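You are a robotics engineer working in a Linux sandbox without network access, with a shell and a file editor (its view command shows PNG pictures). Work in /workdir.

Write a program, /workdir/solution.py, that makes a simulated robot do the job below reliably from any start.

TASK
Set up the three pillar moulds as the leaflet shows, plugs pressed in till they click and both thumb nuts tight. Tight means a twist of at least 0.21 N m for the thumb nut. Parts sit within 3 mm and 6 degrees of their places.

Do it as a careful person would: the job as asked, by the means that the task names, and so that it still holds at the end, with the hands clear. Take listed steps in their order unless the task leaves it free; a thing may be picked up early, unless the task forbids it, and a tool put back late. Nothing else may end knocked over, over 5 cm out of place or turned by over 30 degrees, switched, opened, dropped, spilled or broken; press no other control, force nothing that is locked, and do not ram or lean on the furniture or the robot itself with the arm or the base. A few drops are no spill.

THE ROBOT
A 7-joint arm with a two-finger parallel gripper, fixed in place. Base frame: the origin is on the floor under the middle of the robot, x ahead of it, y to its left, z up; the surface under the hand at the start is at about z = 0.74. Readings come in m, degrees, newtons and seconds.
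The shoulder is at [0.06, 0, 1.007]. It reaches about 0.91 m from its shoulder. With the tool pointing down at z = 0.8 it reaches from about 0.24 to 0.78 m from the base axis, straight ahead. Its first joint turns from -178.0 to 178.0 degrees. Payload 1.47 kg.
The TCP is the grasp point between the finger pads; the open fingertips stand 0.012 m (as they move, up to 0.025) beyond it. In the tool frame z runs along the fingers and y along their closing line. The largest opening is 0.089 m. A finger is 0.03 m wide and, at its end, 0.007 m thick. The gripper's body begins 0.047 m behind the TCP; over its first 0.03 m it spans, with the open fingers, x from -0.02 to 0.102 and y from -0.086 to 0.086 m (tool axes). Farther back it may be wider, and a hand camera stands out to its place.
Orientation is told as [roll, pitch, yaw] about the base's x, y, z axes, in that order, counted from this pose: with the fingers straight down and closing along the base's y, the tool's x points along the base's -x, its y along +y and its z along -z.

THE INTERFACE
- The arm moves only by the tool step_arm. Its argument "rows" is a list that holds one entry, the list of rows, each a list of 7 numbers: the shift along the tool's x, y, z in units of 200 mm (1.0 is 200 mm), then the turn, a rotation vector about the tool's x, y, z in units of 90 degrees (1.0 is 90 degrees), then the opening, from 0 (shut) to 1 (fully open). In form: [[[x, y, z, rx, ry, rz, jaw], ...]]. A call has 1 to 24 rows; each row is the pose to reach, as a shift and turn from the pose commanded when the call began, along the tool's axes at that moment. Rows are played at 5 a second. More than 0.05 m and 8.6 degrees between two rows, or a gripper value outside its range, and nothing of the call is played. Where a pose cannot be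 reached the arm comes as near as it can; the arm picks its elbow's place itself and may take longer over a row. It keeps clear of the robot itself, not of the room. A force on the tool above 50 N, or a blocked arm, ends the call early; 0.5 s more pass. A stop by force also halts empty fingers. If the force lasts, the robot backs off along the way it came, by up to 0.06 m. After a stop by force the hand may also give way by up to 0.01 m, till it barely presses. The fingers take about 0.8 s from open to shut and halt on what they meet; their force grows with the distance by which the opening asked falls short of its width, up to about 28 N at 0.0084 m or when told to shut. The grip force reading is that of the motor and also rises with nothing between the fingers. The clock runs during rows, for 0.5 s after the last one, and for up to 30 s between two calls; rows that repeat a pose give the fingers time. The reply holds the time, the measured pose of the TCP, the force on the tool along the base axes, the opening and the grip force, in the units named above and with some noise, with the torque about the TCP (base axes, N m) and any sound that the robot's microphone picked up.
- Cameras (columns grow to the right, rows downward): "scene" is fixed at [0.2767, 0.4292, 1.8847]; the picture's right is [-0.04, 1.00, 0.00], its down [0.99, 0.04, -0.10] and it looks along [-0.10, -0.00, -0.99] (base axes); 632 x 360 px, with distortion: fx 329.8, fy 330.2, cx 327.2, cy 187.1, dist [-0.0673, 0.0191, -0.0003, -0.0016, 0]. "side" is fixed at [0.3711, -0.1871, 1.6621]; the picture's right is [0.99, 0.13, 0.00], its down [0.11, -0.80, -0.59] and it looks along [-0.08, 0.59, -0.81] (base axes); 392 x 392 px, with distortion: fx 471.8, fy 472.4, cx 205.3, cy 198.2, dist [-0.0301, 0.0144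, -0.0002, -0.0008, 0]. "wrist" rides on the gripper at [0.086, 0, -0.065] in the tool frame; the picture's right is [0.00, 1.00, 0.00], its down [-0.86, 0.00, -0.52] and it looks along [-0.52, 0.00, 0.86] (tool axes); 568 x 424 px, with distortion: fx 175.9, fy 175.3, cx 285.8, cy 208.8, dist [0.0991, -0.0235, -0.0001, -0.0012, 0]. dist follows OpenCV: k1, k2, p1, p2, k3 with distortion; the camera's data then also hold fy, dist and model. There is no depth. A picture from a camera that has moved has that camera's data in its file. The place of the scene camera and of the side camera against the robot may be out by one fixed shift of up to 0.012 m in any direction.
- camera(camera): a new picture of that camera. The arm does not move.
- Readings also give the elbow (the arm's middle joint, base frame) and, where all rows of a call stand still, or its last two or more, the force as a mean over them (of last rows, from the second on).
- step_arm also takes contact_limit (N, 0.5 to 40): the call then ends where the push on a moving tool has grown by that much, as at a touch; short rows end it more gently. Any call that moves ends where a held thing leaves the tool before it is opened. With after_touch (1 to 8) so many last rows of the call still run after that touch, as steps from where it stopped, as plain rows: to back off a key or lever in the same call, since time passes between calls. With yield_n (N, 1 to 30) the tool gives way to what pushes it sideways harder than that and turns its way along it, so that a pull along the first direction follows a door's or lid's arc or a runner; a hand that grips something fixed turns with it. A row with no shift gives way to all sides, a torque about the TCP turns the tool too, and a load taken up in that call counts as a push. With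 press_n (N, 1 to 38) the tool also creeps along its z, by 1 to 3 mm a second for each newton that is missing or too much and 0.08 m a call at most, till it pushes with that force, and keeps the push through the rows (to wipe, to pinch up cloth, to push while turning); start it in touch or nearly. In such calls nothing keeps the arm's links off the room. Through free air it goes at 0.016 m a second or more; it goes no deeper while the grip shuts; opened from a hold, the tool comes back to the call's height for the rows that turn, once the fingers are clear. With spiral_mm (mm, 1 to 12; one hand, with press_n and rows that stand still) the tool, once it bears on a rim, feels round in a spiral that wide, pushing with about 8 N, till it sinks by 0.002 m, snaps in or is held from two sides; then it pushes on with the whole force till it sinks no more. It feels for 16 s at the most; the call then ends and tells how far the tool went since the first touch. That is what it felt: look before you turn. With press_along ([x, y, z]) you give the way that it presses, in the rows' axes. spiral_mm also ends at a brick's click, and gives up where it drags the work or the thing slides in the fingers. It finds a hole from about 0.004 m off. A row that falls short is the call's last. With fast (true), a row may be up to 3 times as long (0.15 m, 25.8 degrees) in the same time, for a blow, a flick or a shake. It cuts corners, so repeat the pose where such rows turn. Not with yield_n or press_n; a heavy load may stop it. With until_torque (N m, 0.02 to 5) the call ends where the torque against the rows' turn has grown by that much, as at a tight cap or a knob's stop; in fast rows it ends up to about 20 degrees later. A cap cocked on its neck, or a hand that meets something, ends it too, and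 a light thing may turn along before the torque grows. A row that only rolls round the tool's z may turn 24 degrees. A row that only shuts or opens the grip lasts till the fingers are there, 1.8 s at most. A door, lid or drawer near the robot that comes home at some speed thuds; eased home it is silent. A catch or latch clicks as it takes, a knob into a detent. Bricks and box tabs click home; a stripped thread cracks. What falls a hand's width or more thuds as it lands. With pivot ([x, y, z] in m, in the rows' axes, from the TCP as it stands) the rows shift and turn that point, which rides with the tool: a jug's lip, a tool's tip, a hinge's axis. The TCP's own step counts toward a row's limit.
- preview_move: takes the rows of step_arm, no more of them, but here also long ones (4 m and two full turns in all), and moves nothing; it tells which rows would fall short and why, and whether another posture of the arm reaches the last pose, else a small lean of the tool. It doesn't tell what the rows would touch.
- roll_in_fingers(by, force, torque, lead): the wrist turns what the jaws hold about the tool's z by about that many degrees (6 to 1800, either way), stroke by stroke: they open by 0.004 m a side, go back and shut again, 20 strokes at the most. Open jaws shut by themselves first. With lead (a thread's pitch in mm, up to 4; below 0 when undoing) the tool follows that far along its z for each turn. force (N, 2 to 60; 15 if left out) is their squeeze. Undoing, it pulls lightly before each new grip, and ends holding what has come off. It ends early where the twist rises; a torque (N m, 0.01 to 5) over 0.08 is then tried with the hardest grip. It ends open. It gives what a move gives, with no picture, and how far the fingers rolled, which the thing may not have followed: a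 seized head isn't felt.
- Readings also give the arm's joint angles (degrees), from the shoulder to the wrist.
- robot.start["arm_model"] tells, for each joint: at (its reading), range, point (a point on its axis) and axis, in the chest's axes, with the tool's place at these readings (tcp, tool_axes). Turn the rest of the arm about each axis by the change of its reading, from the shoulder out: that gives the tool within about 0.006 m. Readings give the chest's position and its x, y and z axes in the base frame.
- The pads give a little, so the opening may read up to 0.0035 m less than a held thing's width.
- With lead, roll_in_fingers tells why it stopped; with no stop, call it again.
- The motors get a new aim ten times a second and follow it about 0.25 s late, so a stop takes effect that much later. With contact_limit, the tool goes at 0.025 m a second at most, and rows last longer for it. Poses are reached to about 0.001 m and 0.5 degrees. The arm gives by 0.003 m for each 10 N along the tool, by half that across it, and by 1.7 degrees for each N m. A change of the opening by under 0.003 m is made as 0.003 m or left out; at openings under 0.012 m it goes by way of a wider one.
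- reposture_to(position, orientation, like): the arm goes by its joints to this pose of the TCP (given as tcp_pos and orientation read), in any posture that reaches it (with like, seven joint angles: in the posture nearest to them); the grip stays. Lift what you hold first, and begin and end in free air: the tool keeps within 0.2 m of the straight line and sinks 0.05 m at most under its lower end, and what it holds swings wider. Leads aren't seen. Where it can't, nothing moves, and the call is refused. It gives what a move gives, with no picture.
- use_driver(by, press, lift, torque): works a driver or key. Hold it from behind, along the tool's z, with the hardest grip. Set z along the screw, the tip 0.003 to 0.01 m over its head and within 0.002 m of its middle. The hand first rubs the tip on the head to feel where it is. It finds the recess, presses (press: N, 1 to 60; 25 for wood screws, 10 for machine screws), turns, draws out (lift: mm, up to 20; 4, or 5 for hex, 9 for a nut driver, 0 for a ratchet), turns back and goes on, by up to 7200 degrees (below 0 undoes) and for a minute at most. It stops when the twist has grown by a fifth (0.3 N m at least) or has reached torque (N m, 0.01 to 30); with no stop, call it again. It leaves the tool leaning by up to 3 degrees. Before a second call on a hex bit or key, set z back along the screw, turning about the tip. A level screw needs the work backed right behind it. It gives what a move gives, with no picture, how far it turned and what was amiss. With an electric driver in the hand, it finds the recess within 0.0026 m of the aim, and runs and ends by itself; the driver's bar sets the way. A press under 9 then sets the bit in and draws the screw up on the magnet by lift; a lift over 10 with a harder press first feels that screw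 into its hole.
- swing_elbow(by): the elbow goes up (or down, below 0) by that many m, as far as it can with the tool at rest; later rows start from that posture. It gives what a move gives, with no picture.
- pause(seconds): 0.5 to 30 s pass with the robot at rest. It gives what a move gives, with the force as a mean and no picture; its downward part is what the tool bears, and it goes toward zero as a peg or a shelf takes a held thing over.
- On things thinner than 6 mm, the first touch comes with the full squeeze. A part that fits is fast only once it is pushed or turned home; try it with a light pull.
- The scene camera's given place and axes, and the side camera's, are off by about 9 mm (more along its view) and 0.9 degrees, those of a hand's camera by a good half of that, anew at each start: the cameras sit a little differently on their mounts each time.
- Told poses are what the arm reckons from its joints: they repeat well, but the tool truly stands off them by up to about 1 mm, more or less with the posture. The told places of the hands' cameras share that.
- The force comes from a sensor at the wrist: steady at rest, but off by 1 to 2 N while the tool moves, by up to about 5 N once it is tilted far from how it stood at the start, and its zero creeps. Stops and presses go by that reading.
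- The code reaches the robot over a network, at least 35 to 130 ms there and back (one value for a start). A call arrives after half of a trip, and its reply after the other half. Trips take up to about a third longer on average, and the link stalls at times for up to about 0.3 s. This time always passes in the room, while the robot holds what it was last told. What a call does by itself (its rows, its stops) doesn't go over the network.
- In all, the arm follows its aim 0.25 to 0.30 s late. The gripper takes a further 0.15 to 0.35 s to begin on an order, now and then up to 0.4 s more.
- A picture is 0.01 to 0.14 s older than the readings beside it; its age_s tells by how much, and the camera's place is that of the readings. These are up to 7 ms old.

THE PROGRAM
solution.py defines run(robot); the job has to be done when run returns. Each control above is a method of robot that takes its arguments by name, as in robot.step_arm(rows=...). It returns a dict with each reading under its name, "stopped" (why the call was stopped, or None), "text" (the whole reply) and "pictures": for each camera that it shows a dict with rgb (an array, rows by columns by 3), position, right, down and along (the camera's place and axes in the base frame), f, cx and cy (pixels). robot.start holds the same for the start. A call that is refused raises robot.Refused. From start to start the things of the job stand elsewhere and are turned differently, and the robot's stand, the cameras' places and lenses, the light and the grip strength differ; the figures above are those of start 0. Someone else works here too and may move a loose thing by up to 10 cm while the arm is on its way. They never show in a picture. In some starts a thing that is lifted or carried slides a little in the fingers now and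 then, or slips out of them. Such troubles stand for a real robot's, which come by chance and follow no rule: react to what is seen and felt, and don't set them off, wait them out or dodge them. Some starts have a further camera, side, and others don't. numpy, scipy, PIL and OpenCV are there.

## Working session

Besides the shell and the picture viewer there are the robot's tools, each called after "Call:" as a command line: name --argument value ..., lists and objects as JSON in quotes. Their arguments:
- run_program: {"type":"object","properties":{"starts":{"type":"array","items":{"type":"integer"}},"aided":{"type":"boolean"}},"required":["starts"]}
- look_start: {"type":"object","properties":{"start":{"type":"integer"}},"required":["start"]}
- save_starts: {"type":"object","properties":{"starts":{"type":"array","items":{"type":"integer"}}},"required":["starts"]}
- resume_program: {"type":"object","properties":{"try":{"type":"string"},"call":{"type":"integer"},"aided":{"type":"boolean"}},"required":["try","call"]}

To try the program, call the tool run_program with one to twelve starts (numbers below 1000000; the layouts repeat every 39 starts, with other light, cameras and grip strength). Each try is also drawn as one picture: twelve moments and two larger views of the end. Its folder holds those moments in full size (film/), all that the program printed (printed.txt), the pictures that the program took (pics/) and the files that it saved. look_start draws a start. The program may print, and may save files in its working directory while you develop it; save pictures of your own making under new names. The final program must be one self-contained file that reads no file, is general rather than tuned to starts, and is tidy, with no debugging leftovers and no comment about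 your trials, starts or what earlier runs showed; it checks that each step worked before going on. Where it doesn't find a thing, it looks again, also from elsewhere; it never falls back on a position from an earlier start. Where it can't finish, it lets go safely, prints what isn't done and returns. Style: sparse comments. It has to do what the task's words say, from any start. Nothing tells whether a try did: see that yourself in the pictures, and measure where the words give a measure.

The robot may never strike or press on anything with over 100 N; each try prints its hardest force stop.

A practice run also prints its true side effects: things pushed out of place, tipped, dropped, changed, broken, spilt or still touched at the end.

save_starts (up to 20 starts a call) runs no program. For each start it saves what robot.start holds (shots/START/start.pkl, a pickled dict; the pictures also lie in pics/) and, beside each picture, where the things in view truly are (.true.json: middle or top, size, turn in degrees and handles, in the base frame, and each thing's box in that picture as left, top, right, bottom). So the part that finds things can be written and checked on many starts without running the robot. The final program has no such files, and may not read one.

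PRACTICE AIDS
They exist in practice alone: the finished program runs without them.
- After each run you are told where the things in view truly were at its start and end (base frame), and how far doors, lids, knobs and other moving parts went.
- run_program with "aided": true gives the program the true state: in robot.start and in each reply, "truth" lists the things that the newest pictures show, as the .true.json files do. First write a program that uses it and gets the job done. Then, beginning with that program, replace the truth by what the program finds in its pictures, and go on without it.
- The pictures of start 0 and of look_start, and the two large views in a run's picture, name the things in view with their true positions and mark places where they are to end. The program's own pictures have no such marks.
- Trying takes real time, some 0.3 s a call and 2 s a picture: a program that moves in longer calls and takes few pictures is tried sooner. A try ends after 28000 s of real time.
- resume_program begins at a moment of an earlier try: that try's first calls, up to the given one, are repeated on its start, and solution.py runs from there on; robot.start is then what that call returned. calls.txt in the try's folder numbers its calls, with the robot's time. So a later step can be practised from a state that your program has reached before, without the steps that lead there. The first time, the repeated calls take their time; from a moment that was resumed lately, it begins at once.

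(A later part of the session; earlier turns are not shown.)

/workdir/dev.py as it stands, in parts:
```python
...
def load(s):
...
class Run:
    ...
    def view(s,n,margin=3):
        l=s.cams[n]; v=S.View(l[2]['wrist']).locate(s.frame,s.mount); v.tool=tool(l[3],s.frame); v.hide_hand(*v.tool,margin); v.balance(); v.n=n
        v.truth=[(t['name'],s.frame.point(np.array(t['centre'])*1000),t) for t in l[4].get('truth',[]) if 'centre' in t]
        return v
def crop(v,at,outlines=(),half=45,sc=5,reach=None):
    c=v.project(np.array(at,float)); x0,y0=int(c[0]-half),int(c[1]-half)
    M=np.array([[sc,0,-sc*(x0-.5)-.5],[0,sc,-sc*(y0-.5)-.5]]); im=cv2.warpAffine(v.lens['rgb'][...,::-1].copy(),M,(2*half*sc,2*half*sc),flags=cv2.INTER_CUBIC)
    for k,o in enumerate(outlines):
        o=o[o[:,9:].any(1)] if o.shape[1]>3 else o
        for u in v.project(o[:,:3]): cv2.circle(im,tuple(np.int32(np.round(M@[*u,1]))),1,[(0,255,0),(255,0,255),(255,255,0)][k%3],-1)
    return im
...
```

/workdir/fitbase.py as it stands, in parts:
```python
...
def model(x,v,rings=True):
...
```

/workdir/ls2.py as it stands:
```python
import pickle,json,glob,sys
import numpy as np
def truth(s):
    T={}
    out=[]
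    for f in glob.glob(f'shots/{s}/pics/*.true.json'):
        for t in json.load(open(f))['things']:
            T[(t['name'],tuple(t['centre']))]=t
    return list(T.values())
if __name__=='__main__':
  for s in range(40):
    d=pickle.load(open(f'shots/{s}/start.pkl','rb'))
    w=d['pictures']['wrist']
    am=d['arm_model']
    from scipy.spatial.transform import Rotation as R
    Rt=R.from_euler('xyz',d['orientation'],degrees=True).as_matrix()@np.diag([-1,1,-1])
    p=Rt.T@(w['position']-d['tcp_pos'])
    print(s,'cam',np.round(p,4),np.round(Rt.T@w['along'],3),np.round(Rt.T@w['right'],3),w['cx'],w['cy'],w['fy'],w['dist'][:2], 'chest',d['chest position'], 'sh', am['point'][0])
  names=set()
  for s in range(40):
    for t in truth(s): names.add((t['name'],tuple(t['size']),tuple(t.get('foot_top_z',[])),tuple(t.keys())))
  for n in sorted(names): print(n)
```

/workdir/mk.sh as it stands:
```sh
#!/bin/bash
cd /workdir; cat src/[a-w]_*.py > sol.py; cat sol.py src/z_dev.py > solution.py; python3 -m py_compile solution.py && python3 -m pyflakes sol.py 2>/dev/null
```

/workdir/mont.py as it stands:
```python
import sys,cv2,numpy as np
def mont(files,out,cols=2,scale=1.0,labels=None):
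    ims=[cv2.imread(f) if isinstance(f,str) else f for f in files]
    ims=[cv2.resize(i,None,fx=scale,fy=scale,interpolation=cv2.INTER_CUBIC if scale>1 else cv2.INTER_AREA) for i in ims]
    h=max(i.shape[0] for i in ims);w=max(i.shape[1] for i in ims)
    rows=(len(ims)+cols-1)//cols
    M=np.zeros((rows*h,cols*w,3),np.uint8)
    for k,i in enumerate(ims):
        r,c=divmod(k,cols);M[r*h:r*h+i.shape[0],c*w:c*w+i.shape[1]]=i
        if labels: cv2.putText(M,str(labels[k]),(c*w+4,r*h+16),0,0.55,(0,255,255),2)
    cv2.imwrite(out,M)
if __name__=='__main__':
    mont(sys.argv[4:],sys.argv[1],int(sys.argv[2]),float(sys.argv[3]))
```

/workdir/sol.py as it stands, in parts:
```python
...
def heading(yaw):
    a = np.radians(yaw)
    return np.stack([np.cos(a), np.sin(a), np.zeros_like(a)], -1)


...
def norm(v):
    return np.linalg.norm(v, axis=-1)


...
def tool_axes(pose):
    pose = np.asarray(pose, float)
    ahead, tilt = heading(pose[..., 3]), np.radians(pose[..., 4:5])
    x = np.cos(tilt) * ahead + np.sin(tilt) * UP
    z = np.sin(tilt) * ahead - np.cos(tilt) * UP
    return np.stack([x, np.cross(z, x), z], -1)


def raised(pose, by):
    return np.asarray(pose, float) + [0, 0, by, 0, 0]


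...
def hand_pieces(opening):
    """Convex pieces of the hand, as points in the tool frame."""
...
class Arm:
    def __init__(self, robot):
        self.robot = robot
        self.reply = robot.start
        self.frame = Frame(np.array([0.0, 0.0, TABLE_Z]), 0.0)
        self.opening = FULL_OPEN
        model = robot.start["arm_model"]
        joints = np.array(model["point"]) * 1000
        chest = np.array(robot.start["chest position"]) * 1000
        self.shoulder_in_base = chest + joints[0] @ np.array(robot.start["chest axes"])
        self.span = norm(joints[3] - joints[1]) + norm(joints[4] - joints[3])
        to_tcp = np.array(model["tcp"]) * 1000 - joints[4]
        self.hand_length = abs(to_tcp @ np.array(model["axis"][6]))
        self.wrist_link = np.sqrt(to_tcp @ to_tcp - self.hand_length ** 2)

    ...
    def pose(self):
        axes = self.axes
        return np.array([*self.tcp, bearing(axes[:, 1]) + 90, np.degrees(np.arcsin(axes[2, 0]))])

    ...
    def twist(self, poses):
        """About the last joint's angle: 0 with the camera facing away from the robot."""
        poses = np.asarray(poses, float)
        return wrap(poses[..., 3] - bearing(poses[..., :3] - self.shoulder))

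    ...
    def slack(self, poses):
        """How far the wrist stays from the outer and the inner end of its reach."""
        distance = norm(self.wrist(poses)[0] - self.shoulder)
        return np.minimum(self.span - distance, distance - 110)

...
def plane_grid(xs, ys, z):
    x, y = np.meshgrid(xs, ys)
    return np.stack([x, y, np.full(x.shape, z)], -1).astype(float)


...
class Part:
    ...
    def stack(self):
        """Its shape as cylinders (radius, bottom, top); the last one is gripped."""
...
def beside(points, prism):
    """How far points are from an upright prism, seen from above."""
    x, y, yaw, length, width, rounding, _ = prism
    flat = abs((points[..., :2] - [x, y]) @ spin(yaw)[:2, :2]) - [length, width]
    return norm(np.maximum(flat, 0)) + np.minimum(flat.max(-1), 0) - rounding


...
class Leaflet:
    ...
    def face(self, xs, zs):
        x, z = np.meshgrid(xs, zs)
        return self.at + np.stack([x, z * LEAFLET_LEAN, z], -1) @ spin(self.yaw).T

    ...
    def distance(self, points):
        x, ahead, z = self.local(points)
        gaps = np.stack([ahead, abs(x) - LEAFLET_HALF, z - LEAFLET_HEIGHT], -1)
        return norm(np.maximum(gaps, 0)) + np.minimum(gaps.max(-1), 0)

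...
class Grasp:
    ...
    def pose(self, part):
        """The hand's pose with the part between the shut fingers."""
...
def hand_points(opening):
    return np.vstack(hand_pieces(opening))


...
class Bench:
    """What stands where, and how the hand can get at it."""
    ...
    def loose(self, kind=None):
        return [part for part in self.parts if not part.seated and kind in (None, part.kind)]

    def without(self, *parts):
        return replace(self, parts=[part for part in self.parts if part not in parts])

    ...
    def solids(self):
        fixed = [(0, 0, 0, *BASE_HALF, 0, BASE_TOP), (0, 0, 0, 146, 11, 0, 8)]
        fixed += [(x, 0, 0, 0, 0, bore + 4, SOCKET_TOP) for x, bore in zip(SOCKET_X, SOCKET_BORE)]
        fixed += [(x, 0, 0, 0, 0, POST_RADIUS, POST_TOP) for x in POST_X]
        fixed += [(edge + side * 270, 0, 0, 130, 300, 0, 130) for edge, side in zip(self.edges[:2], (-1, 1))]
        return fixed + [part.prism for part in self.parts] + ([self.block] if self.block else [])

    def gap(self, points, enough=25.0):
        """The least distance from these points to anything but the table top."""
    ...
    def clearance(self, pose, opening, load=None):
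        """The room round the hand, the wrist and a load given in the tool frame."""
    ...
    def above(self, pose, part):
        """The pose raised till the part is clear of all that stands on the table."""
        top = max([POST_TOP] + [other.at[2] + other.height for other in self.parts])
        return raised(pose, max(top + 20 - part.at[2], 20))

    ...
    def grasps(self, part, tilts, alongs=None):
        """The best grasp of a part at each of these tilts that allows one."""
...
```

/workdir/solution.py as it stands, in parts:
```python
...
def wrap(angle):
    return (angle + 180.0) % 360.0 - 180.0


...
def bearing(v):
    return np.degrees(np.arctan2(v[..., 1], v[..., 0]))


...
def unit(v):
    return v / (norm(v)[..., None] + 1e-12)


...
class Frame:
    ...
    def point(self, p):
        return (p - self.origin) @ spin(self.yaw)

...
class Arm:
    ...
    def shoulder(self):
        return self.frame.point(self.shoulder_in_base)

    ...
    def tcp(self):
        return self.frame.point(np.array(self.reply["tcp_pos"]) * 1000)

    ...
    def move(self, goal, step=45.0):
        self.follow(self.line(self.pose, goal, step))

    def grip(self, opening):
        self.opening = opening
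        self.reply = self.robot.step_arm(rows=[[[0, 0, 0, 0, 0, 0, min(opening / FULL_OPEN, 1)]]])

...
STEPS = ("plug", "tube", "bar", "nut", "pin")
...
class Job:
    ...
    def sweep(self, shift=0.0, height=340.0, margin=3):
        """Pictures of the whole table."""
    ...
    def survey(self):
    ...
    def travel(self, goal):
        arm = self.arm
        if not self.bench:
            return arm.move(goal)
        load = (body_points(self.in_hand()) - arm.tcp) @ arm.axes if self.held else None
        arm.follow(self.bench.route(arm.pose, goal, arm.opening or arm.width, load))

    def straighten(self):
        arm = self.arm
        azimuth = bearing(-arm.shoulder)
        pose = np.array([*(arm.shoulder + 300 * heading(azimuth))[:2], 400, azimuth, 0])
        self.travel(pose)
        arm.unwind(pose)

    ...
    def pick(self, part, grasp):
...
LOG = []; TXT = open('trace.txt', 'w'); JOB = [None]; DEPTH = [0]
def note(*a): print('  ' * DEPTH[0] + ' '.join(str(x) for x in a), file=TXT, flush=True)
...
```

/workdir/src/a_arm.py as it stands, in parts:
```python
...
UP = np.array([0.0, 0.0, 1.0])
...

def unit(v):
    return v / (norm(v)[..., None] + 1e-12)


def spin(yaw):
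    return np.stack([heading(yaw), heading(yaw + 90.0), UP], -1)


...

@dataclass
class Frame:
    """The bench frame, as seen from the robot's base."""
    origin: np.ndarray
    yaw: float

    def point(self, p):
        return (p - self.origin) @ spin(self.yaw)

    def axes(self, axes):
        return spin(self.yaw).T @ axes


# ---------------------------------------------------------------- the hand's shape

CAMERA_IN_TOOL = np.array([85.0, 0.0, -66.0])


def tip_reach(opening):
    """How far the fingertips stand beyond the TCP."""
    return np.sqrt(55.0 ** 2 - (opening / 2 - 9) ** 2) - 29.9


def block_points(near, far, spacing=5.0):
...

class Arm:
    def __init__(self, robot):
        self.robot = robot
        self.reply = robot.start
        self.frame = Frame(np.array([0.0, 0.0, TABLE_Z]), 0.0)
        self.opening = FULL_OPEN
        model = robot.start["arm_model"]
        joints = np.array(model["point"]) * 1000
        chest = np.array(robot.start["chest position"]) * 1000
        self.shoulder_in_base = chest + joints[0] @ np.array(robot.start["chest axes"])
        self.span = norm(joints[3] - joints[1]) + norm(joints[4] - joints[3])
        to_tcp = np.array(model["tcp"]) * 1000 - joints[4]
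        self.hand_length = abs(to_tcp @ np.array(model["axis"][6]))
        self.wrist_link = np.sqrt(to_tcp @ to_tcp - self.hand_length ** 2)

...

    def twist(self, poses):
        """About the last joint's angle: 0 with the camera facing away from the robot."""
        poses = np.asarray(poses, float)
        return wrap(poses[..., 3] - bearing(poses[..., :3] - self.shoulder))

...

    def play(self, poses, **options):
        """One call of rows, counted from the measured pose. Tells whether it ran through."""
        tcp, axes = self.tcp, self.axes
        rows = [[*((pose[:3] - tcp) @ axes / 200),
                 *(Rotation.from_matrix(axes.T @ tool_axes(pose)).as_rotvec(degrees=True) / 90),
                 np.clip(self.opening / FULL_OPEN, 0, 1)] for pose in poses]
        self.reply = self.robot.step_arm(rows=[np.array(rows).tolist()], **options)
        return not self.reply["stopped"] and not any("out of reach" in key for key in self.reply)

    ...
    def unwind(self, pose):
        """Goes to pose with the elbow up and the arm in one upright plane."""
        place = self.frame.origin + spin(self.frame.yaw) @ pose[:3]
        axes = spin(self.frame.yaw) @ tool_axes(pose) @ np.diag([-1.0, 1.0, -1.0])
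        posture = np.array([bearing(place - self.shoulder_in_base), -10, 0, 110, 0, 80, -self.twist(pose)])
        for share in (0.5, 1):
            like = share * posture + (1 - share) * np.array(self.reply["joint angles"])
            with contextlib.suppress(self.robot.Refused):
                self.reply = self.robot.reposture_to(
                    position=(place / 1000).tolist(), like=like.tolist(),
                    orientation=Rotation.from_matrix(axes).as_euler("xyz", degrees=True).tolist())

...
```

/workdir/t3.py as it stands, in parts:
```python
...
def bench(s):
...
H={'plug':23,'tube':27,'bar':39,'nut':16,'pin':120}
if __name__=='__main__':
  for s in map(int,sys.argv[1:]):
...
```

View /workdir/o.png

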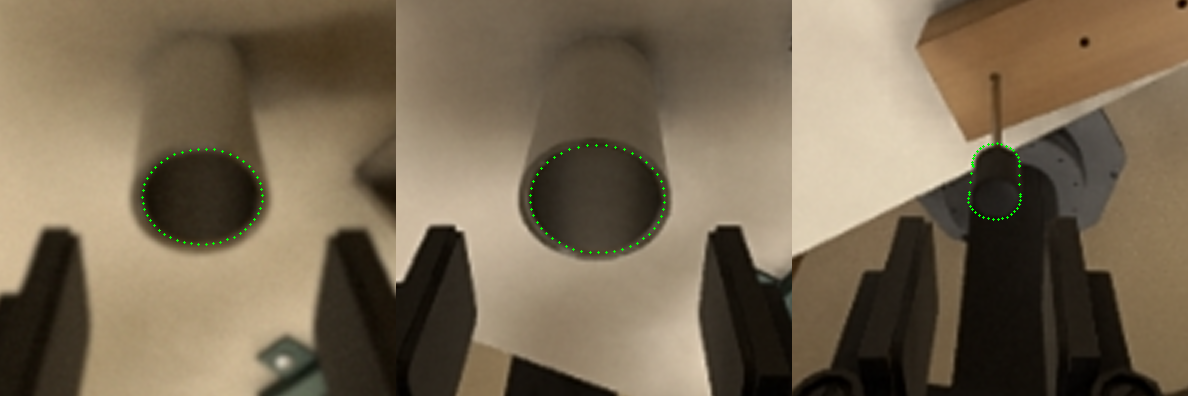

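```bash
cd /workdir; cat > t8.py <<'E'
from dev import *
def rbench(name):
    R=Run(name); s=int(name.split('start')[1])
    class Rb: start=pickle.load(open(f'shots/{s%39}/start.pkl','rb'))
    arm=S.Arm(Rb); arm.frame=R.frame
    return S.Bench(arm,R.leaflet,R.edges,[S.Part(**p) for p in R.bench[4]],R.bench[3])
def plan(b,sc=1.0):
    im=np.full((int(420*sc),int(1060*sc),3),255,np.uint8); px=lambda p:np.int32(np.stack([(p[...,0]+530)*sc,(260-p[...,1])*sc],-1))
    l,r,f,k=b.edges; cv2.polylines(im,[px(np.array([[l,f],[r,f],[r,k],[l,k]]))],True,(150,150,150))
    g=S.plane_grid(np.arange(-530,530,1/sc),260-np.arange(0,420,1/sc),0)[:im.shape[0],:im.shape[1]]
    for p in b.solids()[:7]+b.solids()[9:]: im[S.beside(g,p)<0]=(200,200-int(p[6]),200-int(p[6]))
    cv2.polylines(im,[px(b.leaflet.face([-210,210],[0,300]).reshape(-1,3)[[0,1,3,2]])],True,(0,0,255))
    for p in b.loose(): cv2.putText(im,p.kind[:2]+str(p.size),tuple(px(p.at)),0,.4,(0,0,0))
    return im
if __name__=='__main__':
    ims=[]
    for s,kind in ((4,'bar'),(17,'nut'),(29,'nut'),(35,'plug')):
        b=rbench(f'018_start{s}'); ims.append(plan(b,.6)); print(s,'shoulder',b.arm.shoulder)
        for p in b.loose(kind):
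            print(' ',p,p.at,p.yaw,'dist',S.norm((p.at-b.arm.shoulder)[:2]).round(),[(round(g.yaw),g.tilt,g.along,round(g.cost)) for g in b.grasps(p,S.TILTS)])
    cv2.imwrite('o.png',np.vstack([np.hstack(ims[:2]),np.hstack(ims[2:])]))
E
python3 t8.py
```

```text
4 shoulder [  42.5  -492.06  267.1 ]
  bar [323.43  -6.79   0.  ] -177.25220257485284 dist 561.0 []
17 shoulder [-150.75 -524.97  267.  ]
  nut [275.08 140.95   0.  ] 0.0 dist 790.0 []
29 shoulder [ 192.23 -442.59  267.  ]
  nut [120.96  55.63   0.  ] 0.0 dist 503.0 []
35 shoulder [ 100.22 -526.01  267.1 ]
  yellow plug [-362.07  170.79    0.  ] 0.0 dist 836.0 [(120, 40, 0, 0), (110, 50, 0, 2)]
```

View /workdir/o.png

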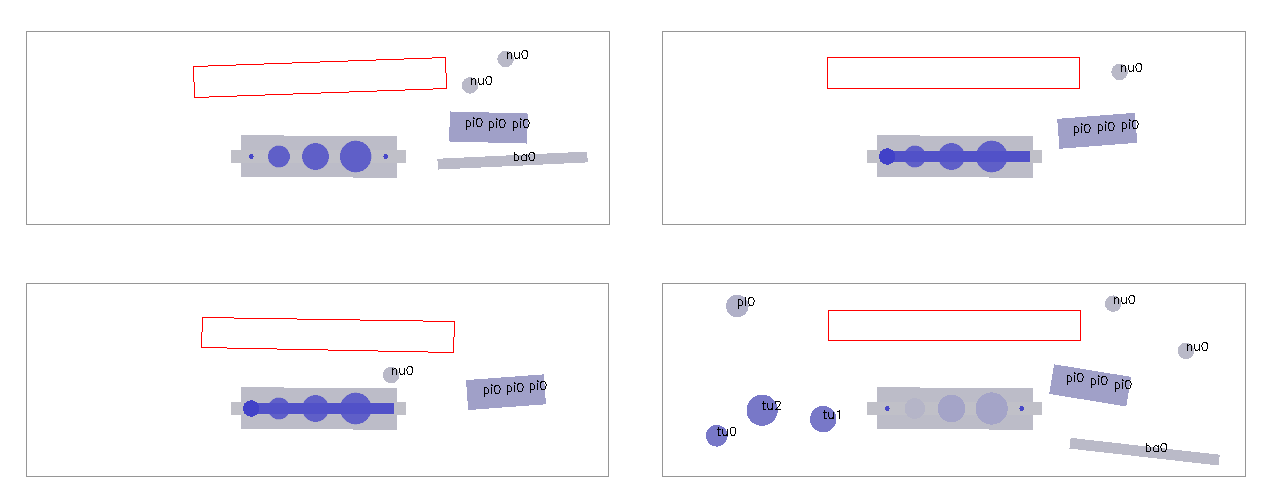

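```bash
cd /workdir; cat > t9.py <<'E'
from t8 import *
print(len(S.hand_points(40)))
for s,kind in ((4,'bar'),(17,'nut'),(29,'nut'),(35,'plug')):
    b=rbench(f'018_start{s}'); p=b.loose(kind)[0]; o=b.without(p)
    if s in(17,29): o=replace_=S.replace(o,parts=[q for q in o.parts if not q.seated])
    res=[];t=time.time()
    for yaw in ((p.yaw,p.yaw+180) if kind=='bar' else range(-180,180,5)):
      for tilt in range(-40,66,5):
        for al in (range(-110,111,10) if kind=='bar' else (0,)):
            g=S.Grasp(yaw,tilt,al); P=g.pose(p); sl=b.arm.slack([P,b.above(P,p)]).min(); tw=b.arm.twist(P)
            if sl<3 or abs(tw)>172: continue
            res.append((round(o.clearance(P,p.width+12),1),round(yaw),tilt,al,round(sl),round(float(tw))))
    res.sort(reverse=True); print(s,'%.1fs'%(time.time()-t),sum(r[0]>2.5 for r in res),[tuple(map(float,r)) for r in res[:7]])
m=pickle.load(open('shots/0/start.pkl','rb'))['arm_model']; print({k:np.round(v,3).tolist() for k,v in m.items() if k in('at','range','point','tcp')})
E
python3 t9.py
```

```text
3934
4 2.3s 163 [(25.0, 3.0, 20.0, -110.0, 133.0, -49.0), (25.0, 3.0, 15.0, -100.0, 125.0, -50.0), (25.0, 3.0, 15.0, -110.0, 120.0, -49.0), (25.0, 3.0, 10.0, -90.0, 117.0, -50.0), (25.0, 3.0, 10.0, -100.0, 111.0, -50.0), (25.0, 3.0, 10.0, -110.0, 105.0, -49.0), (25.0, 3.0, 5.0, -80.0, 109.0, -51.0)]
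17 0.8s 0 [(-3.9, -95.0, -30.0, 0.0, 29.0, -152.0), (-4.1, -90.0, -30.0, 0.0, 24.0, -147.0), (-4.6, 85.0, 30.0, 0.0, 29.0, 28.0), (-4.7, 85.0, 25.0, 0.0, 12.0, 28.0), (-4.8, -85.0, -30.0, 0.0, 17.0, -142.0), (-4.8, -90.0, -25.0, 0.0, 7.0, -147.0), (-5.0, 95.0, 30.0, 0.0, 17.0, 38.0)]
29 2.1s 5 [(5.1, -100.0, -5.0, 0.0, 213.0, 162.0), (5.0, -95.0, -5.0, 0.0, 213.0, 167.0), (4.8, -105.0, -5.0, 0.0, 212.0, 157.0), (4.7, -90.0, -5.0, 0.0, 214.0, 172.0), (4.1, -110.0, -5.0, 0.0, 211.0, 152.0), (2.5, -115.0, -5.0, 0.0, 210.0, 147.0), (1.4, -90.0, 0.0, 0.0, 191.0, 172.0)]
35 0.5s 69 [(23.3, 85.0, 45.0, 0.0, 10.0, -39.0), (22.8, 80.0, 50.0, 0.0, 7.0, -44.0), (21.2, 85.0, 50.0, 0.0, 17.0, -39.0), (20.7, 90.0, 45.0, 0.0, 18.0, -34.0), (19.4, 100.0, 45.0, 0.0, 31.0, -24.0), (19.2, 105.0, 45.0, 0.0, 36.0, -19.0), (18.5, 95.0, 45.0, 0.0, 25.0, -29.0)]
{'at': [76.23, -8.27, 1.51, 98.34, 0.13, 89.96, -102.4], 'range': [[-175.0, 175.0], [-116.0, 118.0], [-175.0, 175.0], [-3.0, 181.0], [-175.0, 175.0], [-95.0, 178.0], [-175.0, 175.0]], 'point': [[0.06, 0.0, 0.0], [0.06, 0.0, 0.0], [0.05, -0.041, 0.29], [0.061, 0.01, 0.298], [0.134, 0.345, 0.375], [0.134, 0.345, 0.375], [0.15, 0.419, 0.278]], 'tcp': [0.15, 0.419, 0.128]}
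```

```bash
cd /workdir; cat > t9.py <<'E'
from t8 import *
from scipy.spatial.transform import Rotation as Ro
b=rbench('018_start17'); p=b.loose('nut')[0]; o=b.without(p)
print([q.at for q in b.loose('pin')])
for yaw,tilt in ((85,30),(70,25),(57,20),(95,25)):
    P=S.Grasp(yaw,tilt).pose(p); A=S.tool_axes(P)
    print(yaw,tilt,'slack %.0f'%b.arm.slack(P),[(k,round(b.leaflet.distance(P[:3]+pc@A.T).min()),round(S.replace(o,leaflet=S.Leaflet(np.array([0,900.,0]),0)).gap(P[:3]+pc@A.T))) for k,pc in enumerate(S.hand_pieces(39)) if o.gap(P[:3]+pc@A.T)<8])
def best(mode):
    res=[]
    for yaw in range(-180,180,5):
      for tilt in range(-40,51,5):
        A=S.tool_axes([0,0,0,yaw,tilt])
        if mode=='drag': opts=[np.r_[p.at+15.2*S.UP+d*S.heading(h)-A@[-15.5*np.sign(tilt),0,25],yaw,tilt] for d,h in [(0,0)]+[(8,h) for h in range(0,360,60)]]; w=0
        elif mode=='grip': opts=[S.raised(S.Grasp(yaw,tilt,shift=(sx,0,0)).pose(p),0) for sx in (-3,0,6)]; opts=[S.raised(P,8-(P[:3]+np.array([[-15.5,0,25],[15.5,0,25]])@A.T)[:,2].min()) for P in opts]; w=37
        for P in opts:
            if b.arm.slack(P)>4 and abs(b.arm.twist(P))<172: res.append((round(o.clearance(P,w),1),yaw,tilt,round(b.arm.slack(P))))
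    return [tuple(map(float,r)) for r in sorted(res,reverse=True)[:5]]
print(best('drag')); print(best('grip'))
E
python3 t9.py; ls *.png | head -40
```

```text
[array([277.75,  45.96,   8.  ]), array([237.85,  42.76,   8.  ]), array([198.11,  39.81,   8.  ])]
85 30 slack 36 [(6, 0, 25), (7, 0, 25), (8, 14, -1), (9, 25, -4), (11, 70, -5)]
70 25 slack 31 [(6, -9, 25), (7, -9, 25), (8, 6, 0), (9, 9, -3), (11, 51, -6)]
57 20 slack 17 [(6, -6, 25), (7, -7, 25), (8, -2, 7), (9, 1, 6), (11, 34, 1), (12, 78, 5)]
95 25 slack 12 [(6, 3, 25), (7, 5, 25), (8, 16, 7), (9, 28, -1), (11, 77, -5)]
[(4.7, 60.0, 25.0, 23.0), (4.6, 55.0, 20.0, 12.0), (4.5, 65.0, 25.0, 22.0), (3.3, 55.0, 25.0, 23.0), (3.2, 60.0, 20.0, 12.0)]
[(-3.2, -80.0, -25.0, 8.0), (-3.6, -90.0, -25.0, 20.0), (-3.6, -95.0, -30.0, 36.0), (-3.7, 85.0, 20.0, 5.0), (-3.9, -95.0, -25.0, 25.0)]
o.png
```

```bash
cd /workdir; cat > v1.py <<'E'
from dev import *
ims=[]
R=Run('018_start6')
for n in list(R.cams)[-12:]:
    v=R.view(n)
    for name,c,d in v.truth:
        if 'nut' in name and d['tilt']>20 and S.norm(c-v.position)<230: ims.append(crop(v,c,half=25,sc=8)); print(n,c,d)
ims=ims[:1]+ims[-1:]
R=Run('018_start15'); best=[]
for n in list(R.cams)[-21:]:
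    v=R.view(n)
    for name,c,d in v.truth:
        if 'pin' in name and d['tilt']>20: best.append((S.norm(c-v.position),n,c,d))
_,n,c,d=min(best,key=lambda b:b[0]); print(n,c,d); ims.append(crop(R.view(n),c,half=50,sc=4))
cv2.imwrite('o.png',np.hstack(ims))
E
python3 v1.py | cut -c1-330 | tail -3; grep -B6 -m1 'TROUBLE' runs/018_start15/trace.txt | cut -c1-170;  grep -B4 -m1 'TROUBLE' runs/018_start6/trace.txt | cut -c1-170
```

```text
290 [-46.14 -75.99   5.  ] {'name': 'wick pin', 'centre': [0.309, 0.096, 0.745], 'size': [0.015, 0.015, 0.116], 'yaw': 10.0, 'tilt': 87, 'foot_top_z': [0.733, 0.757]}
      .#268 t832 step  p[287.   32.3 134.   39.8  -0.2] w15.0 F[-0.1 -0.4  0. ] q[-13 -21   0  17]  
      > check_hold ([0.8 0.6 0. ] [-0.6  0.8  0. ]) (0 -3 3)
    > fit_pin pin*[-5.  0. 21.  0.]
      > carry pin*[-5.  0. 21.  0.] 112.00
        > in_hand
        !#269 t836 step  p[ 62.5 -60.2 179.3  84.2   0.1] w0.0 F[-0.2 -0.4 -0.1] q[ 6 -8 -6  8] 16: the held thing left the tool {'heard': 'thud'}
        TROUBLE stopped in row 16: the held thing left the tool; the commanded pose is now the measured one
    > set_down nut[214.  -69.2   0.    0. ]
      > carry nut[214.  -69.2   0.    0. ] 10
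        > in_hand
        !#36 t60 step  p[111.1 -62.9 108.4 197.6  -9.9] w0.0 F[ 0.3 -0.1 -0.5] q[ 36  10 -13 -96] 17: the held thing left the tool 
        TROUBLE stopped in row 17: the held thing left the tool; the commanded pose is now the measured one
```

View /workdir/o.png

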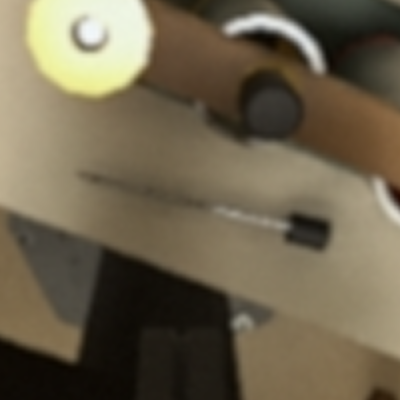

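```bash
cd /workdir; cat > src/x_drop.py <<'E'

def _work(self):
    self.survey(); arm, bench = self.arm, self.bench
    rng = np.random.default_rng(int(abs(arm.shoulder[0]) * 10))
    todo = [p for p in bench.loose() if p.kind in ('plug', 'nut')] + bench.loose('tube') + bench.loose('pin')[:2]
    for part in todo:
        g = next(bench.grasps(part, (0, 10, 20)), None)
        if not g: continue
        try:
            if arm.wound: self.straighten()
            self.pick(part, g)
            x = np.clip(part.at[0], -380, 380) if abs(part.at[0]) > 230 else 260 * np.sign(part.at[0])
            if part.kind == 'pin': x = 420
            goal = np.array([x, 30, {'pin': 190, 'tube': 170}.get(part.kind, 120), 0, 0.]); goal[3] = bearing(goal[:3] - arm.shoulder)
            self.travel(goal); goal = arm.pose; goal[4] = rng.uniform(35, 60); arm.move(goal)
            arm.grip(80)
        except Trouble as t: print(t)
        self.held = None; arm.opening = 60; arm.move(raised(arm.pose, max(0, 220 - arm.tcp[2])))
    arm.opening = 40; note('SWEEP'); seen = {}
    _look = self.look
    def look(m=3):
        v = _look(m)
        for t in LOG[-1][4].get('truth', []):
            if t['name'].split()[-1] in STEPS and t.get('tilt', 0) > 10: seen[t['name'], tuple(np.round(t['centre'], 2))] = t
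        return v
    self.look = look; self.sweep(); self.look = _look
    for t in list(seen.values()):
        c = arm.frame.point(np.array(t['centre']) * 1000); note('CLOSE', t['name'], c, t['tilt'], wrap(t['yaw'] - arm.frame.yaw)); print(t['name'], t['tilt'], end='; ')
        for turn in (-75, 0, 75):
            pose = np.array([c[0], min(c[1], 110), 160, bearing(c - arm.shoulder) + turn, 0.])
            while arm.slack(pose) < 20 or bench.clearance(pose, 40) < 12 and pose[1] > -60: pose[:3] -= 5 * unit((pose[:3] - arm.shoulder) * [1, 1, 0])
            try: self.travel(pose); self.look()
            except Trouble as e: note('skip', e)
Job.work = _work
E
./mk.sh; cat src/x_drop.py >> solution.py
```

```text
(no output)
```

Call:
run_program --starts '[9,14,18,1]' --aided true

```text
start 9: the program ran to its end; ended at 86 s after 55 calls; force stops 0; side effects: none; picture: runs/019_start9/film.png
truly, at the start (base frame, m): slim mould tube middle [0.439, 0.131, 0.78], turned 58.0 degrees; wick pin middle [0.417, -0.206, 0.806], turned 96.0 degrees; medium mould tube middle [0.42, 0.461, 0.78], turned 111.0 degrees; wick pin middle [0.421, -0.246, 0.806], turned 96.0 degrees; wide mould tube middle [0.504, 0.383, 0.78], turned -176.0 degrees; wick pin middle [0.425, -0.285, 0.806], turned 96.0 degrees; wick bar middle [0.313, -0.146, 0.747], turned 101.0 degrees; mould plug middle [0.316, 0.344, 0.752], turned 145.0 degrees; mould plug middle [0.405, 0.354, 0.752], turned 112.0 degrees; mould plug middle [0.432, 0.264, 0.752], turned -51.0 degrees; thumb nut middle [0.455, 0.02, 0.747], turned 71.0 degrees; thumb nut middle [0.532, -0.385, 0.747], turned 98.0 degrees; mould leaflet middle [0.547, 0.034, 0.89], turned -89.0 degrees
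truly, at the end (base frame, m): slim mould tube middle [0.439, 0.131, 0.78], turned 58.0 degrees; wick pin middle [0.417, -0.206, 0.806], turned 96.0 degrees; medium mould tube middle [0.419, 0.461, 0.78], turned 111.0 degrees; wick pin middle [0.421, -0.246, 0.806], turned 96.0 degrees; wide mould tube middle [0.505, 0.384, 0.78], turned -175.0 degrees; wick pin middle [0.425, -0.285, 0.806], turned 96.0 degrees; wick bar middle [0.313, -0.146, 0.747], turned 101.0 degrees; mould plug middle [0.478, 0.447, 0.752], turned 54.0 degrees; mould plug middle [0.389, 0.36, 0.752], turned 106.0 degrees; mould plug middle [0.465, 0.359, 0.764], turned -59.0 degrees; thumb nut middle [0.455, 0.02, 0.747], turned 71.0 degrees; thumb nut middle [0.532, -0.385, 0.747], turned 98.0 degrees; mould leaflet middle [0.547, 0.034, 0.89], turned -89.0 degrees; pin block middle [0.422, -0.245, 0.76], turned -84.0 degrees
the red plug is not where it was
stopped in row 15: the arm was blocked; the commanded pose is now the measured one
Not done: stopped in row 2: the arm was blocked; the commanded pose is now the measured one
t 86 cpu 9

start 14: the program ran to its end; ended at 351 s after 189 calls; force stops 0; side effects: none; picture: runs/019_start14/film.png
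truly, at the start (base frame, m): slim mould tube middle [0.14, 0.699, 0.78], turned -153.0 degrees; wick pin middle [0.496, 0.184, 0.806], turned 112.0 degrees; medium mould tube middle [0.054, 0.556, 0.78], turned 59.0 degrees; wick pin middle [0.511, 0.147, 0.806], turned 112.0 degrees; wide mould tube middle [0.206, 0.604, 0.78], turned -167.0 degrees; wick pin middle [0.526, 0.11, 0.806], turned 112.0 degrees; wick bar middle [0.453, 0.061, 0.747], turned -43.0 degrees; mould plug middle [0.028, 0.485, 0.752], turned 174.0 degrees; mould plug middle [0.111, 0.35, 0.752], turned 64.0 degrees; mould plug middle [0.144, 0.504, 0.752], turned 2.0 degrees; thumb nut middle [0.613, 0.066, 0.747], turned -130.0 degrees; thumb nut middle [0.416, 0.304, 0.747], turned 82.0 degrees; mould leaflet middle [0.43, 0.411, 0.89], turned -44.0 degrees; pin block middle [0.512, 0.148, 0.76], turned -68.0 degrees
truly, at the end (base frame, m): slim mould tube middle [0.14, 0.699, 0.78], turned -153.0 degrees; wick pin middle [0.445, 0.083, 0.757], turned -61.0 degrees; medium mould tube middle [0.098, 0.552, 0.762], turned 64.0 degrees; wick pin middle [0.51, 0.146, 0.806], turned 112.0 degrees; wide mould tube middle [0.153, 0.493, 0.765], turned 28.0 degrees; wick pin middle [0.449, 0.049, 0.76], turned 140.0 degrees; wick bar middle [0.449, 0.058, 0.747], turned -45.0 degrees; mould plug middle [0.027, 0.648, 0.752], turned -68.0 degrees; mould plug middle [0.061, 0.623, 0.752], turned 163.0 degrees; mould plug middle [0.192, 0.549, 0.765], turned 50.0 degrees; thumb nut middle [0.648, 0.112, 0.747], turned -32.0 degrees; thumb nut middle [0.416, 0.304, 0.747], turned 82.0 degrees; pin block middle [0.511, 0.148, 0.76], turned -68.0 degrees; corner post middle [0.64, -0.216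, 0.81], turned -45.0 degrees; mould leaflet middle [0.43, 0.411, 0.89], turned -44.0 degrees; corner post middle [0.675, -0.251, 0.81], turned -45.0 degrees
wick pin 100; medium mould tube 90; wide mould tube 90; wick pin 103; mould plug 180; mould plug 180; mould plug 114; thumb nut 180; done
t 351 cpu 13

start 18: the program ran to its end; ended at 369 s after 200 calls; force stops 0; side effects: md tube2 on the floor; md pin2 on the floor; picture: runs/019_start18/film.png
truly, at the start (base frame, m): slim mould tube middle [0.028, 0.719, 0.78], turned -65.0 degrees; wick pin middle [0.499, 0.231, 0.806], turned 132.0 degrees; medium mould tube middle [0.187, 0.629, 0.78], turned -51.0 degrees; wick pin middle [0.526, 0.201, 0.806], turned 132.0 degrees; wide mould tube middle [0.054, 0.603, 0.78], turned 157.0 degrees; wick pin middle [0.553, 0.172, 0.806], turned 132.0 degrees; wick bar middle [0.579, 0.026, 0.747], turned -34.0 degrees; mould plug middle [0.182, 0.532, 0.752], turned 7.0 degrees; mould plug middle [0.113, 0.48, 0.752], turned 26.0 degrees; mould plug middle [0.211, 0.345, 0.752], turned -20.0 degrees; thumb nut middle [0.613, 0.101, 0.747], turned -18.0 degrees; thumb nut middle [0.449, 0.167, 0.747], turned 123.0 degrees; mould leaflet middle [0.423, 0.452, 0.89], turned -45.0 degrees; pin block middle [0.526, 0.203, 0.76], turned -48.0 degrees
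truly, at the end (base frame, m): slim mould tube middle [0.118, 0.731, 0.758], turned -53.0 degrees; wick pin middle [0.609, 0.128, 0.745], turned -66.0 degrees; medium mould tube middle [0.168, 0.527, 0.762], turned 2.0 degrees; wick pin middle [0.526, 0.201, 0.806], turned 132.0 degrees; wide mould tube middle [0.294, 0.495, 0.04], turned 32.0 degrees; wick pin middle [0.354, 0.008, 0.005], turned 25.0 degrees; wick bar middle [0.578, 0.024, 0.747], turned -32.0 degrees; mould plug middle [0.036, 0.672, 0.752], turned 4.0 degrees; mould plug middle [0.091, 0.592, 0.752], turned -169.0 degrees; mould plug middle [0.165, 0.437, 0.752], turned -8.0 degrees; thumb nut middle [0.679, 0.157, 0.747], turned -130.0 degrees; thumb nut middle [0.498, 0.119, 0.747], turned 60.0 degrees; pin block middle [0.526, 0.203, 0.76], turned -48.0 degrees; mould leaflet middle [0.423, 0.452, 0.89], turned -45.0 degrees; corner post middle [0.675, -0.18, 0.81], turned -45.0 degrees; top frame middle [0.566, -0.247, 0.746], turned -42.0 degrees
a pose is out of reach
slim mould tube 90; wick pin 87; medium mould tube 90; wick pin 86; thumb nut 180; thumb nut 180; done
t 369 cpu 13

start 1: the program ran to its end; ended at 228 s after 131 calls; force stops 0; side effects: none; picture: runs/019_start1/film.png
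truly, at the start (base frame, m): slim mould tube middle [0.166, 0.462, 0.78], turned 144.0 degrees; wick pin middle [0.505, 0.221, 0.806], turned 145.0 degrees; medium mould tube middle [0.163, 0.642, 0.78], turned -152.0 degrees; wick pin middle [0.538, 0.199, 0.806], turned 145.0 degrees; wide mould tube middle [0.15, 0.743, 0.78], turned 149.0 degrees; wick pin middle [0.571, 0.176, 0.806], turned 145.0 degrees; wick bar middle [0.445, 0.142, 0.747], turned -54.0 degrees; mould plug middle [0.222, 0.694, 0.752], turned 163.0 degrees; mould plug middle [0.182, 0.543, 0.752], turned -103.0 degrees; mould plug middle [0.027, 0.642, 0.752], turned 96.0 degrees; thumb nut middle [0.597, 0.112, 0.747], turned -179.0 degrees; thumb nut middle [0.599, 0.275, 0.747], turned -150.0 degrees
truly, at the end (base frame, m): slim mould tube middle [0.206, 0.623, 0.758], turned 41.0 degrees; wick pin middle [0.5, 0.225, 0.806], turned 147.0 degrees; medium mould tube middle [0.144, 0.554, 0.762], turned -114.0 degrees; wick pin middle [0.535, 0.205, 0.806], turned 147.0 degrees; wide mould tube middle [0.103, 0.72, 0.766], turned 125.0 degrees; wick pin middle [0.568, 0.184, 0.806], turned 147.0 degrees; wick bar middle [0.445, 0.142, 0.747], turned -54.0 degrees; mould plug middle [0.222, 0.694, 0.752], turned 163.0 degrees; mould plug middle [0.128, 0.513, 0.752], turned 106.0 degrees; mould plug middle [0.071, 0.768, 0.752], turned 87.0 degrees; thumb nut middle [0.645, 0.134, 0.754], turned 104.0 degrees; thumb nut middle [0.542, 0.288, 0.747], turned 90.0 degrees; mould leaflet middle [0.414, 0.5, 0.89], turned -46.0 degrees
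the pin is not where it was
the pin is not where it was
Not done: a pose is out of reach
t 228 cpu 12
```

```bash
cd /workdir; grep -B2 -E 'blocked' runs/019_start9/trace.txt | cut -c1-260|head -8; grep -B2 'out of reach' runs/019_start18/trace.txt runs/019_start1/trace.txt -h | cut -c1-330 | head; grep -h leaflet runs/019_start{9,18,1}/trace.txt | grep edges | cut -c1-140; python3 - <<'E'
from dev import *
R=Run('019_start9'); print([(l[0],l[3]['joint angles'],l[3]['elbow']) for l in R.log if l[1]!='cam'][-4:])
ims=[]
for name in ('019_start14','019_start18'):
    R=Run(name); L=open(f'runs/{name}/trace.txt').read().split('CLOSE')[1:]
    for blk in L:
        c=np.array(re.search(r'\[(.*?)\]',blk)[1].split(),float); ns=re.findall(r'#(\d+) cam',blk)
        if ns: ims.append(crop(R.view(int(ns[len(ns)//2])),c,half=36 if 'tube' in blk[:25] or 'pin' in blk[:25] else 24,sc=3 if 'tube' in blk[:25] or 'pin' in blk[:25] else 5)[:216,:216] if 'tube' in blk[:25] or 'pin' in blk[:25] else cv2.resize(crop(R.view(int(ns[len(ns)//2])),c,half=27,sc=4),(216,216)))
while len(ims)%5: ims.append(ims[0]*0)
cv2.imwrite('o.png',np.vstack([np.hstack(ims[i:i+5]) for i in range(0,len(ims),5)]))
E
```

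```text
.#53 t81 step  p[-259.2   29.8  219.7  131.1   58.1] w60.0 F[0.  0.5 0.1] q[40  0 -1  1]  
> pick nut[30.2 70.1  0.   0. ] G(-130,0,0 c19)
  !#54 t85 step  p[-47.5  59.6 179.1 203.6  16. ] w38.9 F[ 0.1  0.2 -0.5] q[  49  -63 -136   36] 15: the arm was blocked {'the forearm leant on som': '', 'stops so far': 1}
  TROUBLE stopped in row 15: the arm was blocked; the commanded pose is now the measured one
!#55 t86 step  p[-46.5  59.5 207.1 203.6  15.9] w60.0 F[-0.2 -0.1 -0.2] q[  50  -64 -138   39] 2: the arm was blocked {'the forearm leant on som': '', 'stops so far': 2}
    = measure (0.81 blue plug[-45.  -92.6  -0.   -0.1])
> in_hand
!#62 t107 step  p[-174.5  -73.4   56.   119.8    0. ] w44.9 F[-0.3  0.1 -0.6] q[134 -53  29 -15]  {'out of reach, approached': "row 10 (row 10: the arm would meet the robot's body; short by 0.022 m and 2.0 degrees)"}
--
  .#129 t227 step  p[-122.6  -22.8  251.2  117.1   17.4] w39.9 F[ 0.2 -0.2  0.4] q[ 119 -145  109  -48]  
  #130 cam TRUE mould leaflet [-10.6 160.5 150. ] rel [ 76.7 183.4 129.8] tilt 0 yaw -1
  !#131 t228 step  p[-126.5  -21.9  251.1  117.6   17.5] w39.9 F[ 0.  -0.3  0.3] q[ 120 -144  109  -47]  {'out of reach, approached': "row 3 (row 3: the arm would meet the robot's body; short by 0.031 m and 3.0 degrees)"}
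  TROUBLE a pose is out of reach
leaflet Leaflet(at=array([ 13. , 114.2,   0. ]), yaw=1) edges [-485.1  484.6 -114.   207.4] shoulder [  49.9 -324.4  267. ] mount [  0.8 -10
leaflet Leaflet(at=array([29., 86.,  0.]), yaw=0) edges [-485.6  485.8 -114.7  207.8] shoulder [  92.3 -442.7  267.1] mount [-4.1 -6.2 -1.2 
leaflet Leaflet(at=array([-11. , 113.2,   0. ]), yaw=-1) edges [-486.7  485.9 -114.5  208. ] shoulder [  92.6 -443.5  266.9] mount [-2.  -0.
[(52, [40.9, 18.4, 0.3, 161.4, 0.2, -57.7, -0.3], [0.167, 0.0932, 1.268]), (53, [40.3, -8.8, 0.3, 164.2, -1.1, -33.5, 0.9], [0.0651, 0.0049, 1.3048]), (54, [48.8, 33.8, -62.6, 104.2, -135.5, -75.6, 36.5], [0.216, 0.1071, 1.2369]), (55, [49.7, 32.4, -64.2, 101.3, -137.6, -79.0, 39.0], [0.2101, 0.1039, 1.242])]
```

View /workdir/o.png

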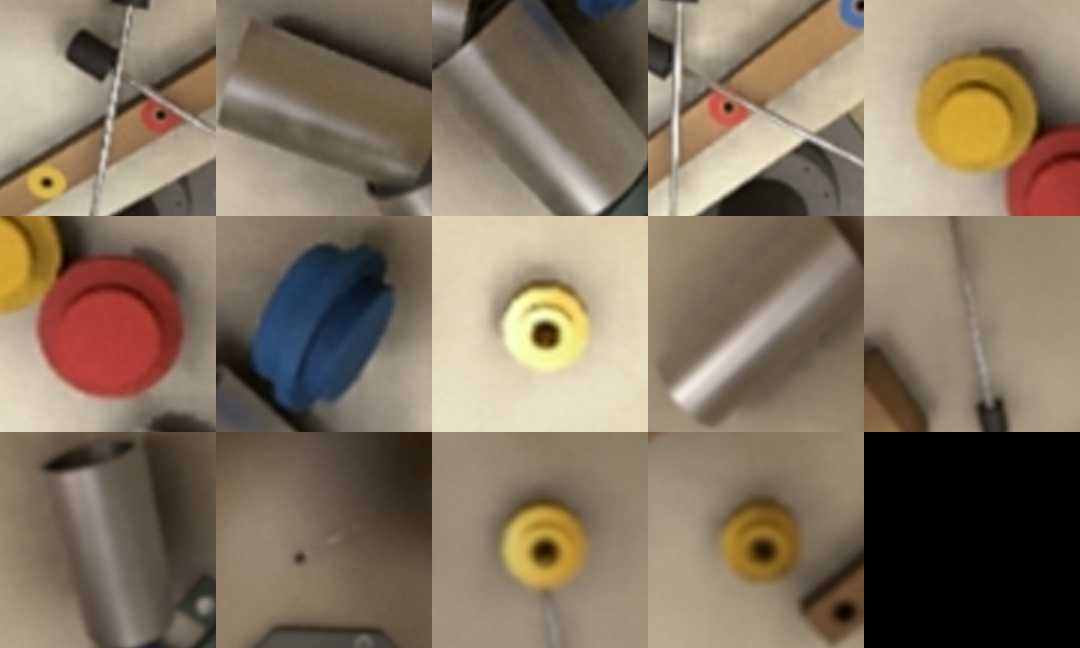

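```bash
cd /workdir; cp -r src src_v1; python3 - <<'E'
p='src/a_arm.py'; s=open(p).read()
s=s.replace('''def unit(v):''','''def dot(a, b):
    return (a * b).sum(-1)


def unit(v):''')
s=s.replace('''def spin(yaw):''','''def across(v, axis):
    """The direction of v, seen along an axis."""
    return unit(v - dot(v, axis)[..., None] * axis)


def spin(yaw):''')
s=s.replace('''        self.span = norm(joints[3] - joints[1]) + norm(joints[4] - joints[3])
''','''        self.upper_arm, self.forearm = norm(joints[3] - joints[1]), norm(joints[4] - joints[3])
        self.crook = np.arccos(abs(unit(joints[4] - joints[3]) @ model["axis"][4]))
''')
i=s.index('    def twist(self'); j=s.index('    def play(')
s=s[:i]+'''    def posture(self, poses):
        """How the arm stands at these poses with its elbow on top."""
        poses = np.asarray(poses, float)
        x, y, z = np.moveaxis(tool_axes(poses), -1, 0)
        head = poses[..., :3] - self.hand_length * z
        along = unit(head - self.shoulder)
        for _ in range(4):
            wrist = head - self.wrist_link * across(along, z)
            out, distance = unit(wrist - self.shoulder), norm(wrist - self.shoulder)[..., None]
            down = across(-UP, out)
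            dip = np.arccos(np.clip((distance ** 2 + self.forearm ** 2 - self.upper_arm ** 2) / (2 * distance * self.forearm), -1, 1))
            along = np.cos(dip + self.crook) * out + np.sin(dip + self.crook) * down
        side = np.cross(out, down)
        return Posture(head, wrist, elbow=wrist - self.forearm * (np.cos(dip) * out + np.sin(dip) * down),
                       slack=np.minimum(self.upper_arm + self.forearm - distance, distance - 110)[..., 0],
                       roll=np.degrees(np.arctan2(dot(z, side), dot(z, np.cross(side, along)))),
                       bend=np.degrees(np.arccos(np.clip(dot(z, along), -1, 1))),
                       twist=np.degrees(np.arctan2(dot(along, y), dot(along, x))))

    def line(self, start, goal, step=45.0, turn=8.0):
        """Poses from start to goal, turning the way that the last joint allows."""
        start, goal = np.array(start, float), np.array(goal, float)
        change = goal - start
        change[3] = wrap(change[3])
        if abs(change[3]) > 6:
            swing = wrap(bearing(goal[:3] - self.shoulder) - bearing(start[:3] - self.shoulder))
            first, last = self.posture([start, goal]).twist
            change[3] += 360 * round((swing + last - first - change[3]) / 360)
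        count = int(max(norm(change[:3]) / step, norm(change[3:]) / turn)) + 1
        return start + np.arange(1, count + 1)[:, None] / count * change

'''+s[j:]
s=s.replace('''class Arm:
''','''@dataclass
class Posture:
    head: np.ndarray            # where the hand's axis passes the wrist
    wrist: np.ndarray
    elbow: np.ndarray
    slack: np.ndarray           # how far the wrist stays from the outer and the inner end of its reach
    roll: np.ndarray            # the last three joints; the wrist flips over where it is not bent
    bend: np.ndarray
    twist: np.ndarray

    @property
    def leeway(self):
        return np.min([self.slack - 4, 100 - abs(self.roll), self.bend - 8, 172 - abs(self.twist)], 0)

    @property
    def strain(self):
        cost = (0.4 * np.maximum(0, 30 - self.slack) + 0.3 * np.maximum(0, abs(self.roll) - 25)
                + np.maximum(0, 25 - self.bend) + 0.3 * np.maximum(0, abs(self.twist) - 135) + 0.01 * abs(self.twist))
        return np.where(self.leeway > 4, cost, np.inf)


class Arm:
''')
s=s.replace("-self.twist(pose)])","-self.posture(pose).twist])")
open(p,'w').write(s)
E
cat > t9.py <<'E'
from t8 import *
rows=[]
for name in sorted(os.listdir('runs')):
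    if name[:3] not in('017','018','019'): continue
    R=Run(name); b=rbench(name) if R.bench else None
    if not b: continue
    for l in R.log[30:]:
        if l[1]=='cam': continue
        b.arm.reply=l[3]; P=b.arm.pose; q=l[3]['joint angles']; ps=b.arm.posture(P)
        rows.append([*q,ps.roll,ps.bend,ps.twist,ps.slack,P[4],S.norm(ps.elbow-b.arm.frame.point(np.array(l[3]['elbow'])*1000)),l[3]['elbow'][2]*1000-740])
A=np.array(rows); k=(abs(A[:,2])<6); print(len(A),k.sum())
for nm,m in (('q3~0',k),('all',A[:,0]<999),('tilted',abs(A[:,11])>15)):
    a=A[m]; print(nm,len(a),'roll+',np.percentile(abs(a[:,7]+a[:,4]),[50,90,99]),'roll-',np.percentile(abs(a[:,7]-a[:,4]),[50,90,99]),'bend',np.percentile(abs(a[:,8]-a[:,5]),[50,90,99]),'twist',np.percentile(abs(S.wrap(a[:,9]+a[:,6])),[50,90,99]),'elbow',np.percentile(a[:,12],[50,90,99]))
print('q6',np.percentile(A[:,5],[0,1,5,25,50]),'model bend',np.percentile(A[:,8],[0,1,5,25,50]),'q3',np.percentile(abs(A[:,2]),[50,75,90,99]),'elbow z',np.percentile(A[:,13],[0,1,10]))
R=Run('019_start18'); print([(l[0],np.round(l[3]['joint angles']).astype(int).tolist()) for l in R.log if l[1]!='cam' and 50<l[0]<64])
E
python3 t9.py
```

```text
5083 700
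q3~0 700 roll+ [ 0.9   3.41 62.18] roll- [ 0.81  2.6  46.39] bend [ 0.08  0.42 25.46] twist [ 0.66  2.13 43.94] elbow [ 3.11 10.69 44.6 ]
all 5083 roll+ [  6.43  30.52 147.93] roll- [ 6.04 28.79 79.6 ] bend [ 0.34  4.57 25.69] twist [ 4.42 19.41 60.65] elbow [ 20.92  78.75 185.05]
tilted 1003 roll+ [ 17.69  91.07 282.07] roll- [ 16.11  54.68 179.71] bend [ 1.43  7.98 65.54] twist [ 10.55  46.1  169.27] elbow [ 34.73  91.16 149.22]
q6 [-86.5  -18.29  26.81  39.5   49.5 ] model bend [ 0.82  8.75 26.7  38.82 49.17] q3 [ 19.8  33.5  50.8 118.2] elbow z [175.1 372.9 457.8]
[(51, [108, 31, -32, 138, -14, -44, 23]), (52, [108, 31, -32, 138, -14, -44, 23]), (53, [112, 12, -35, 140, -15, -27, 17]), (54, [133, -34, -60, 138, -33, 64, 28]), (56, [152, -20, -88, 146, -33, 40, 26]), (58, [158, -20, -94, 146, -33, 37, 26]), (59, [168, -20, -106, 146, -37, 34, 29]), (60, [168, -20, -106, 146, -37, 34, 29]), (62, [134, 23, -53, 130, 29, 39, -15]), (63, [151, -6, -68, 120, -6, 62, 11])]
```

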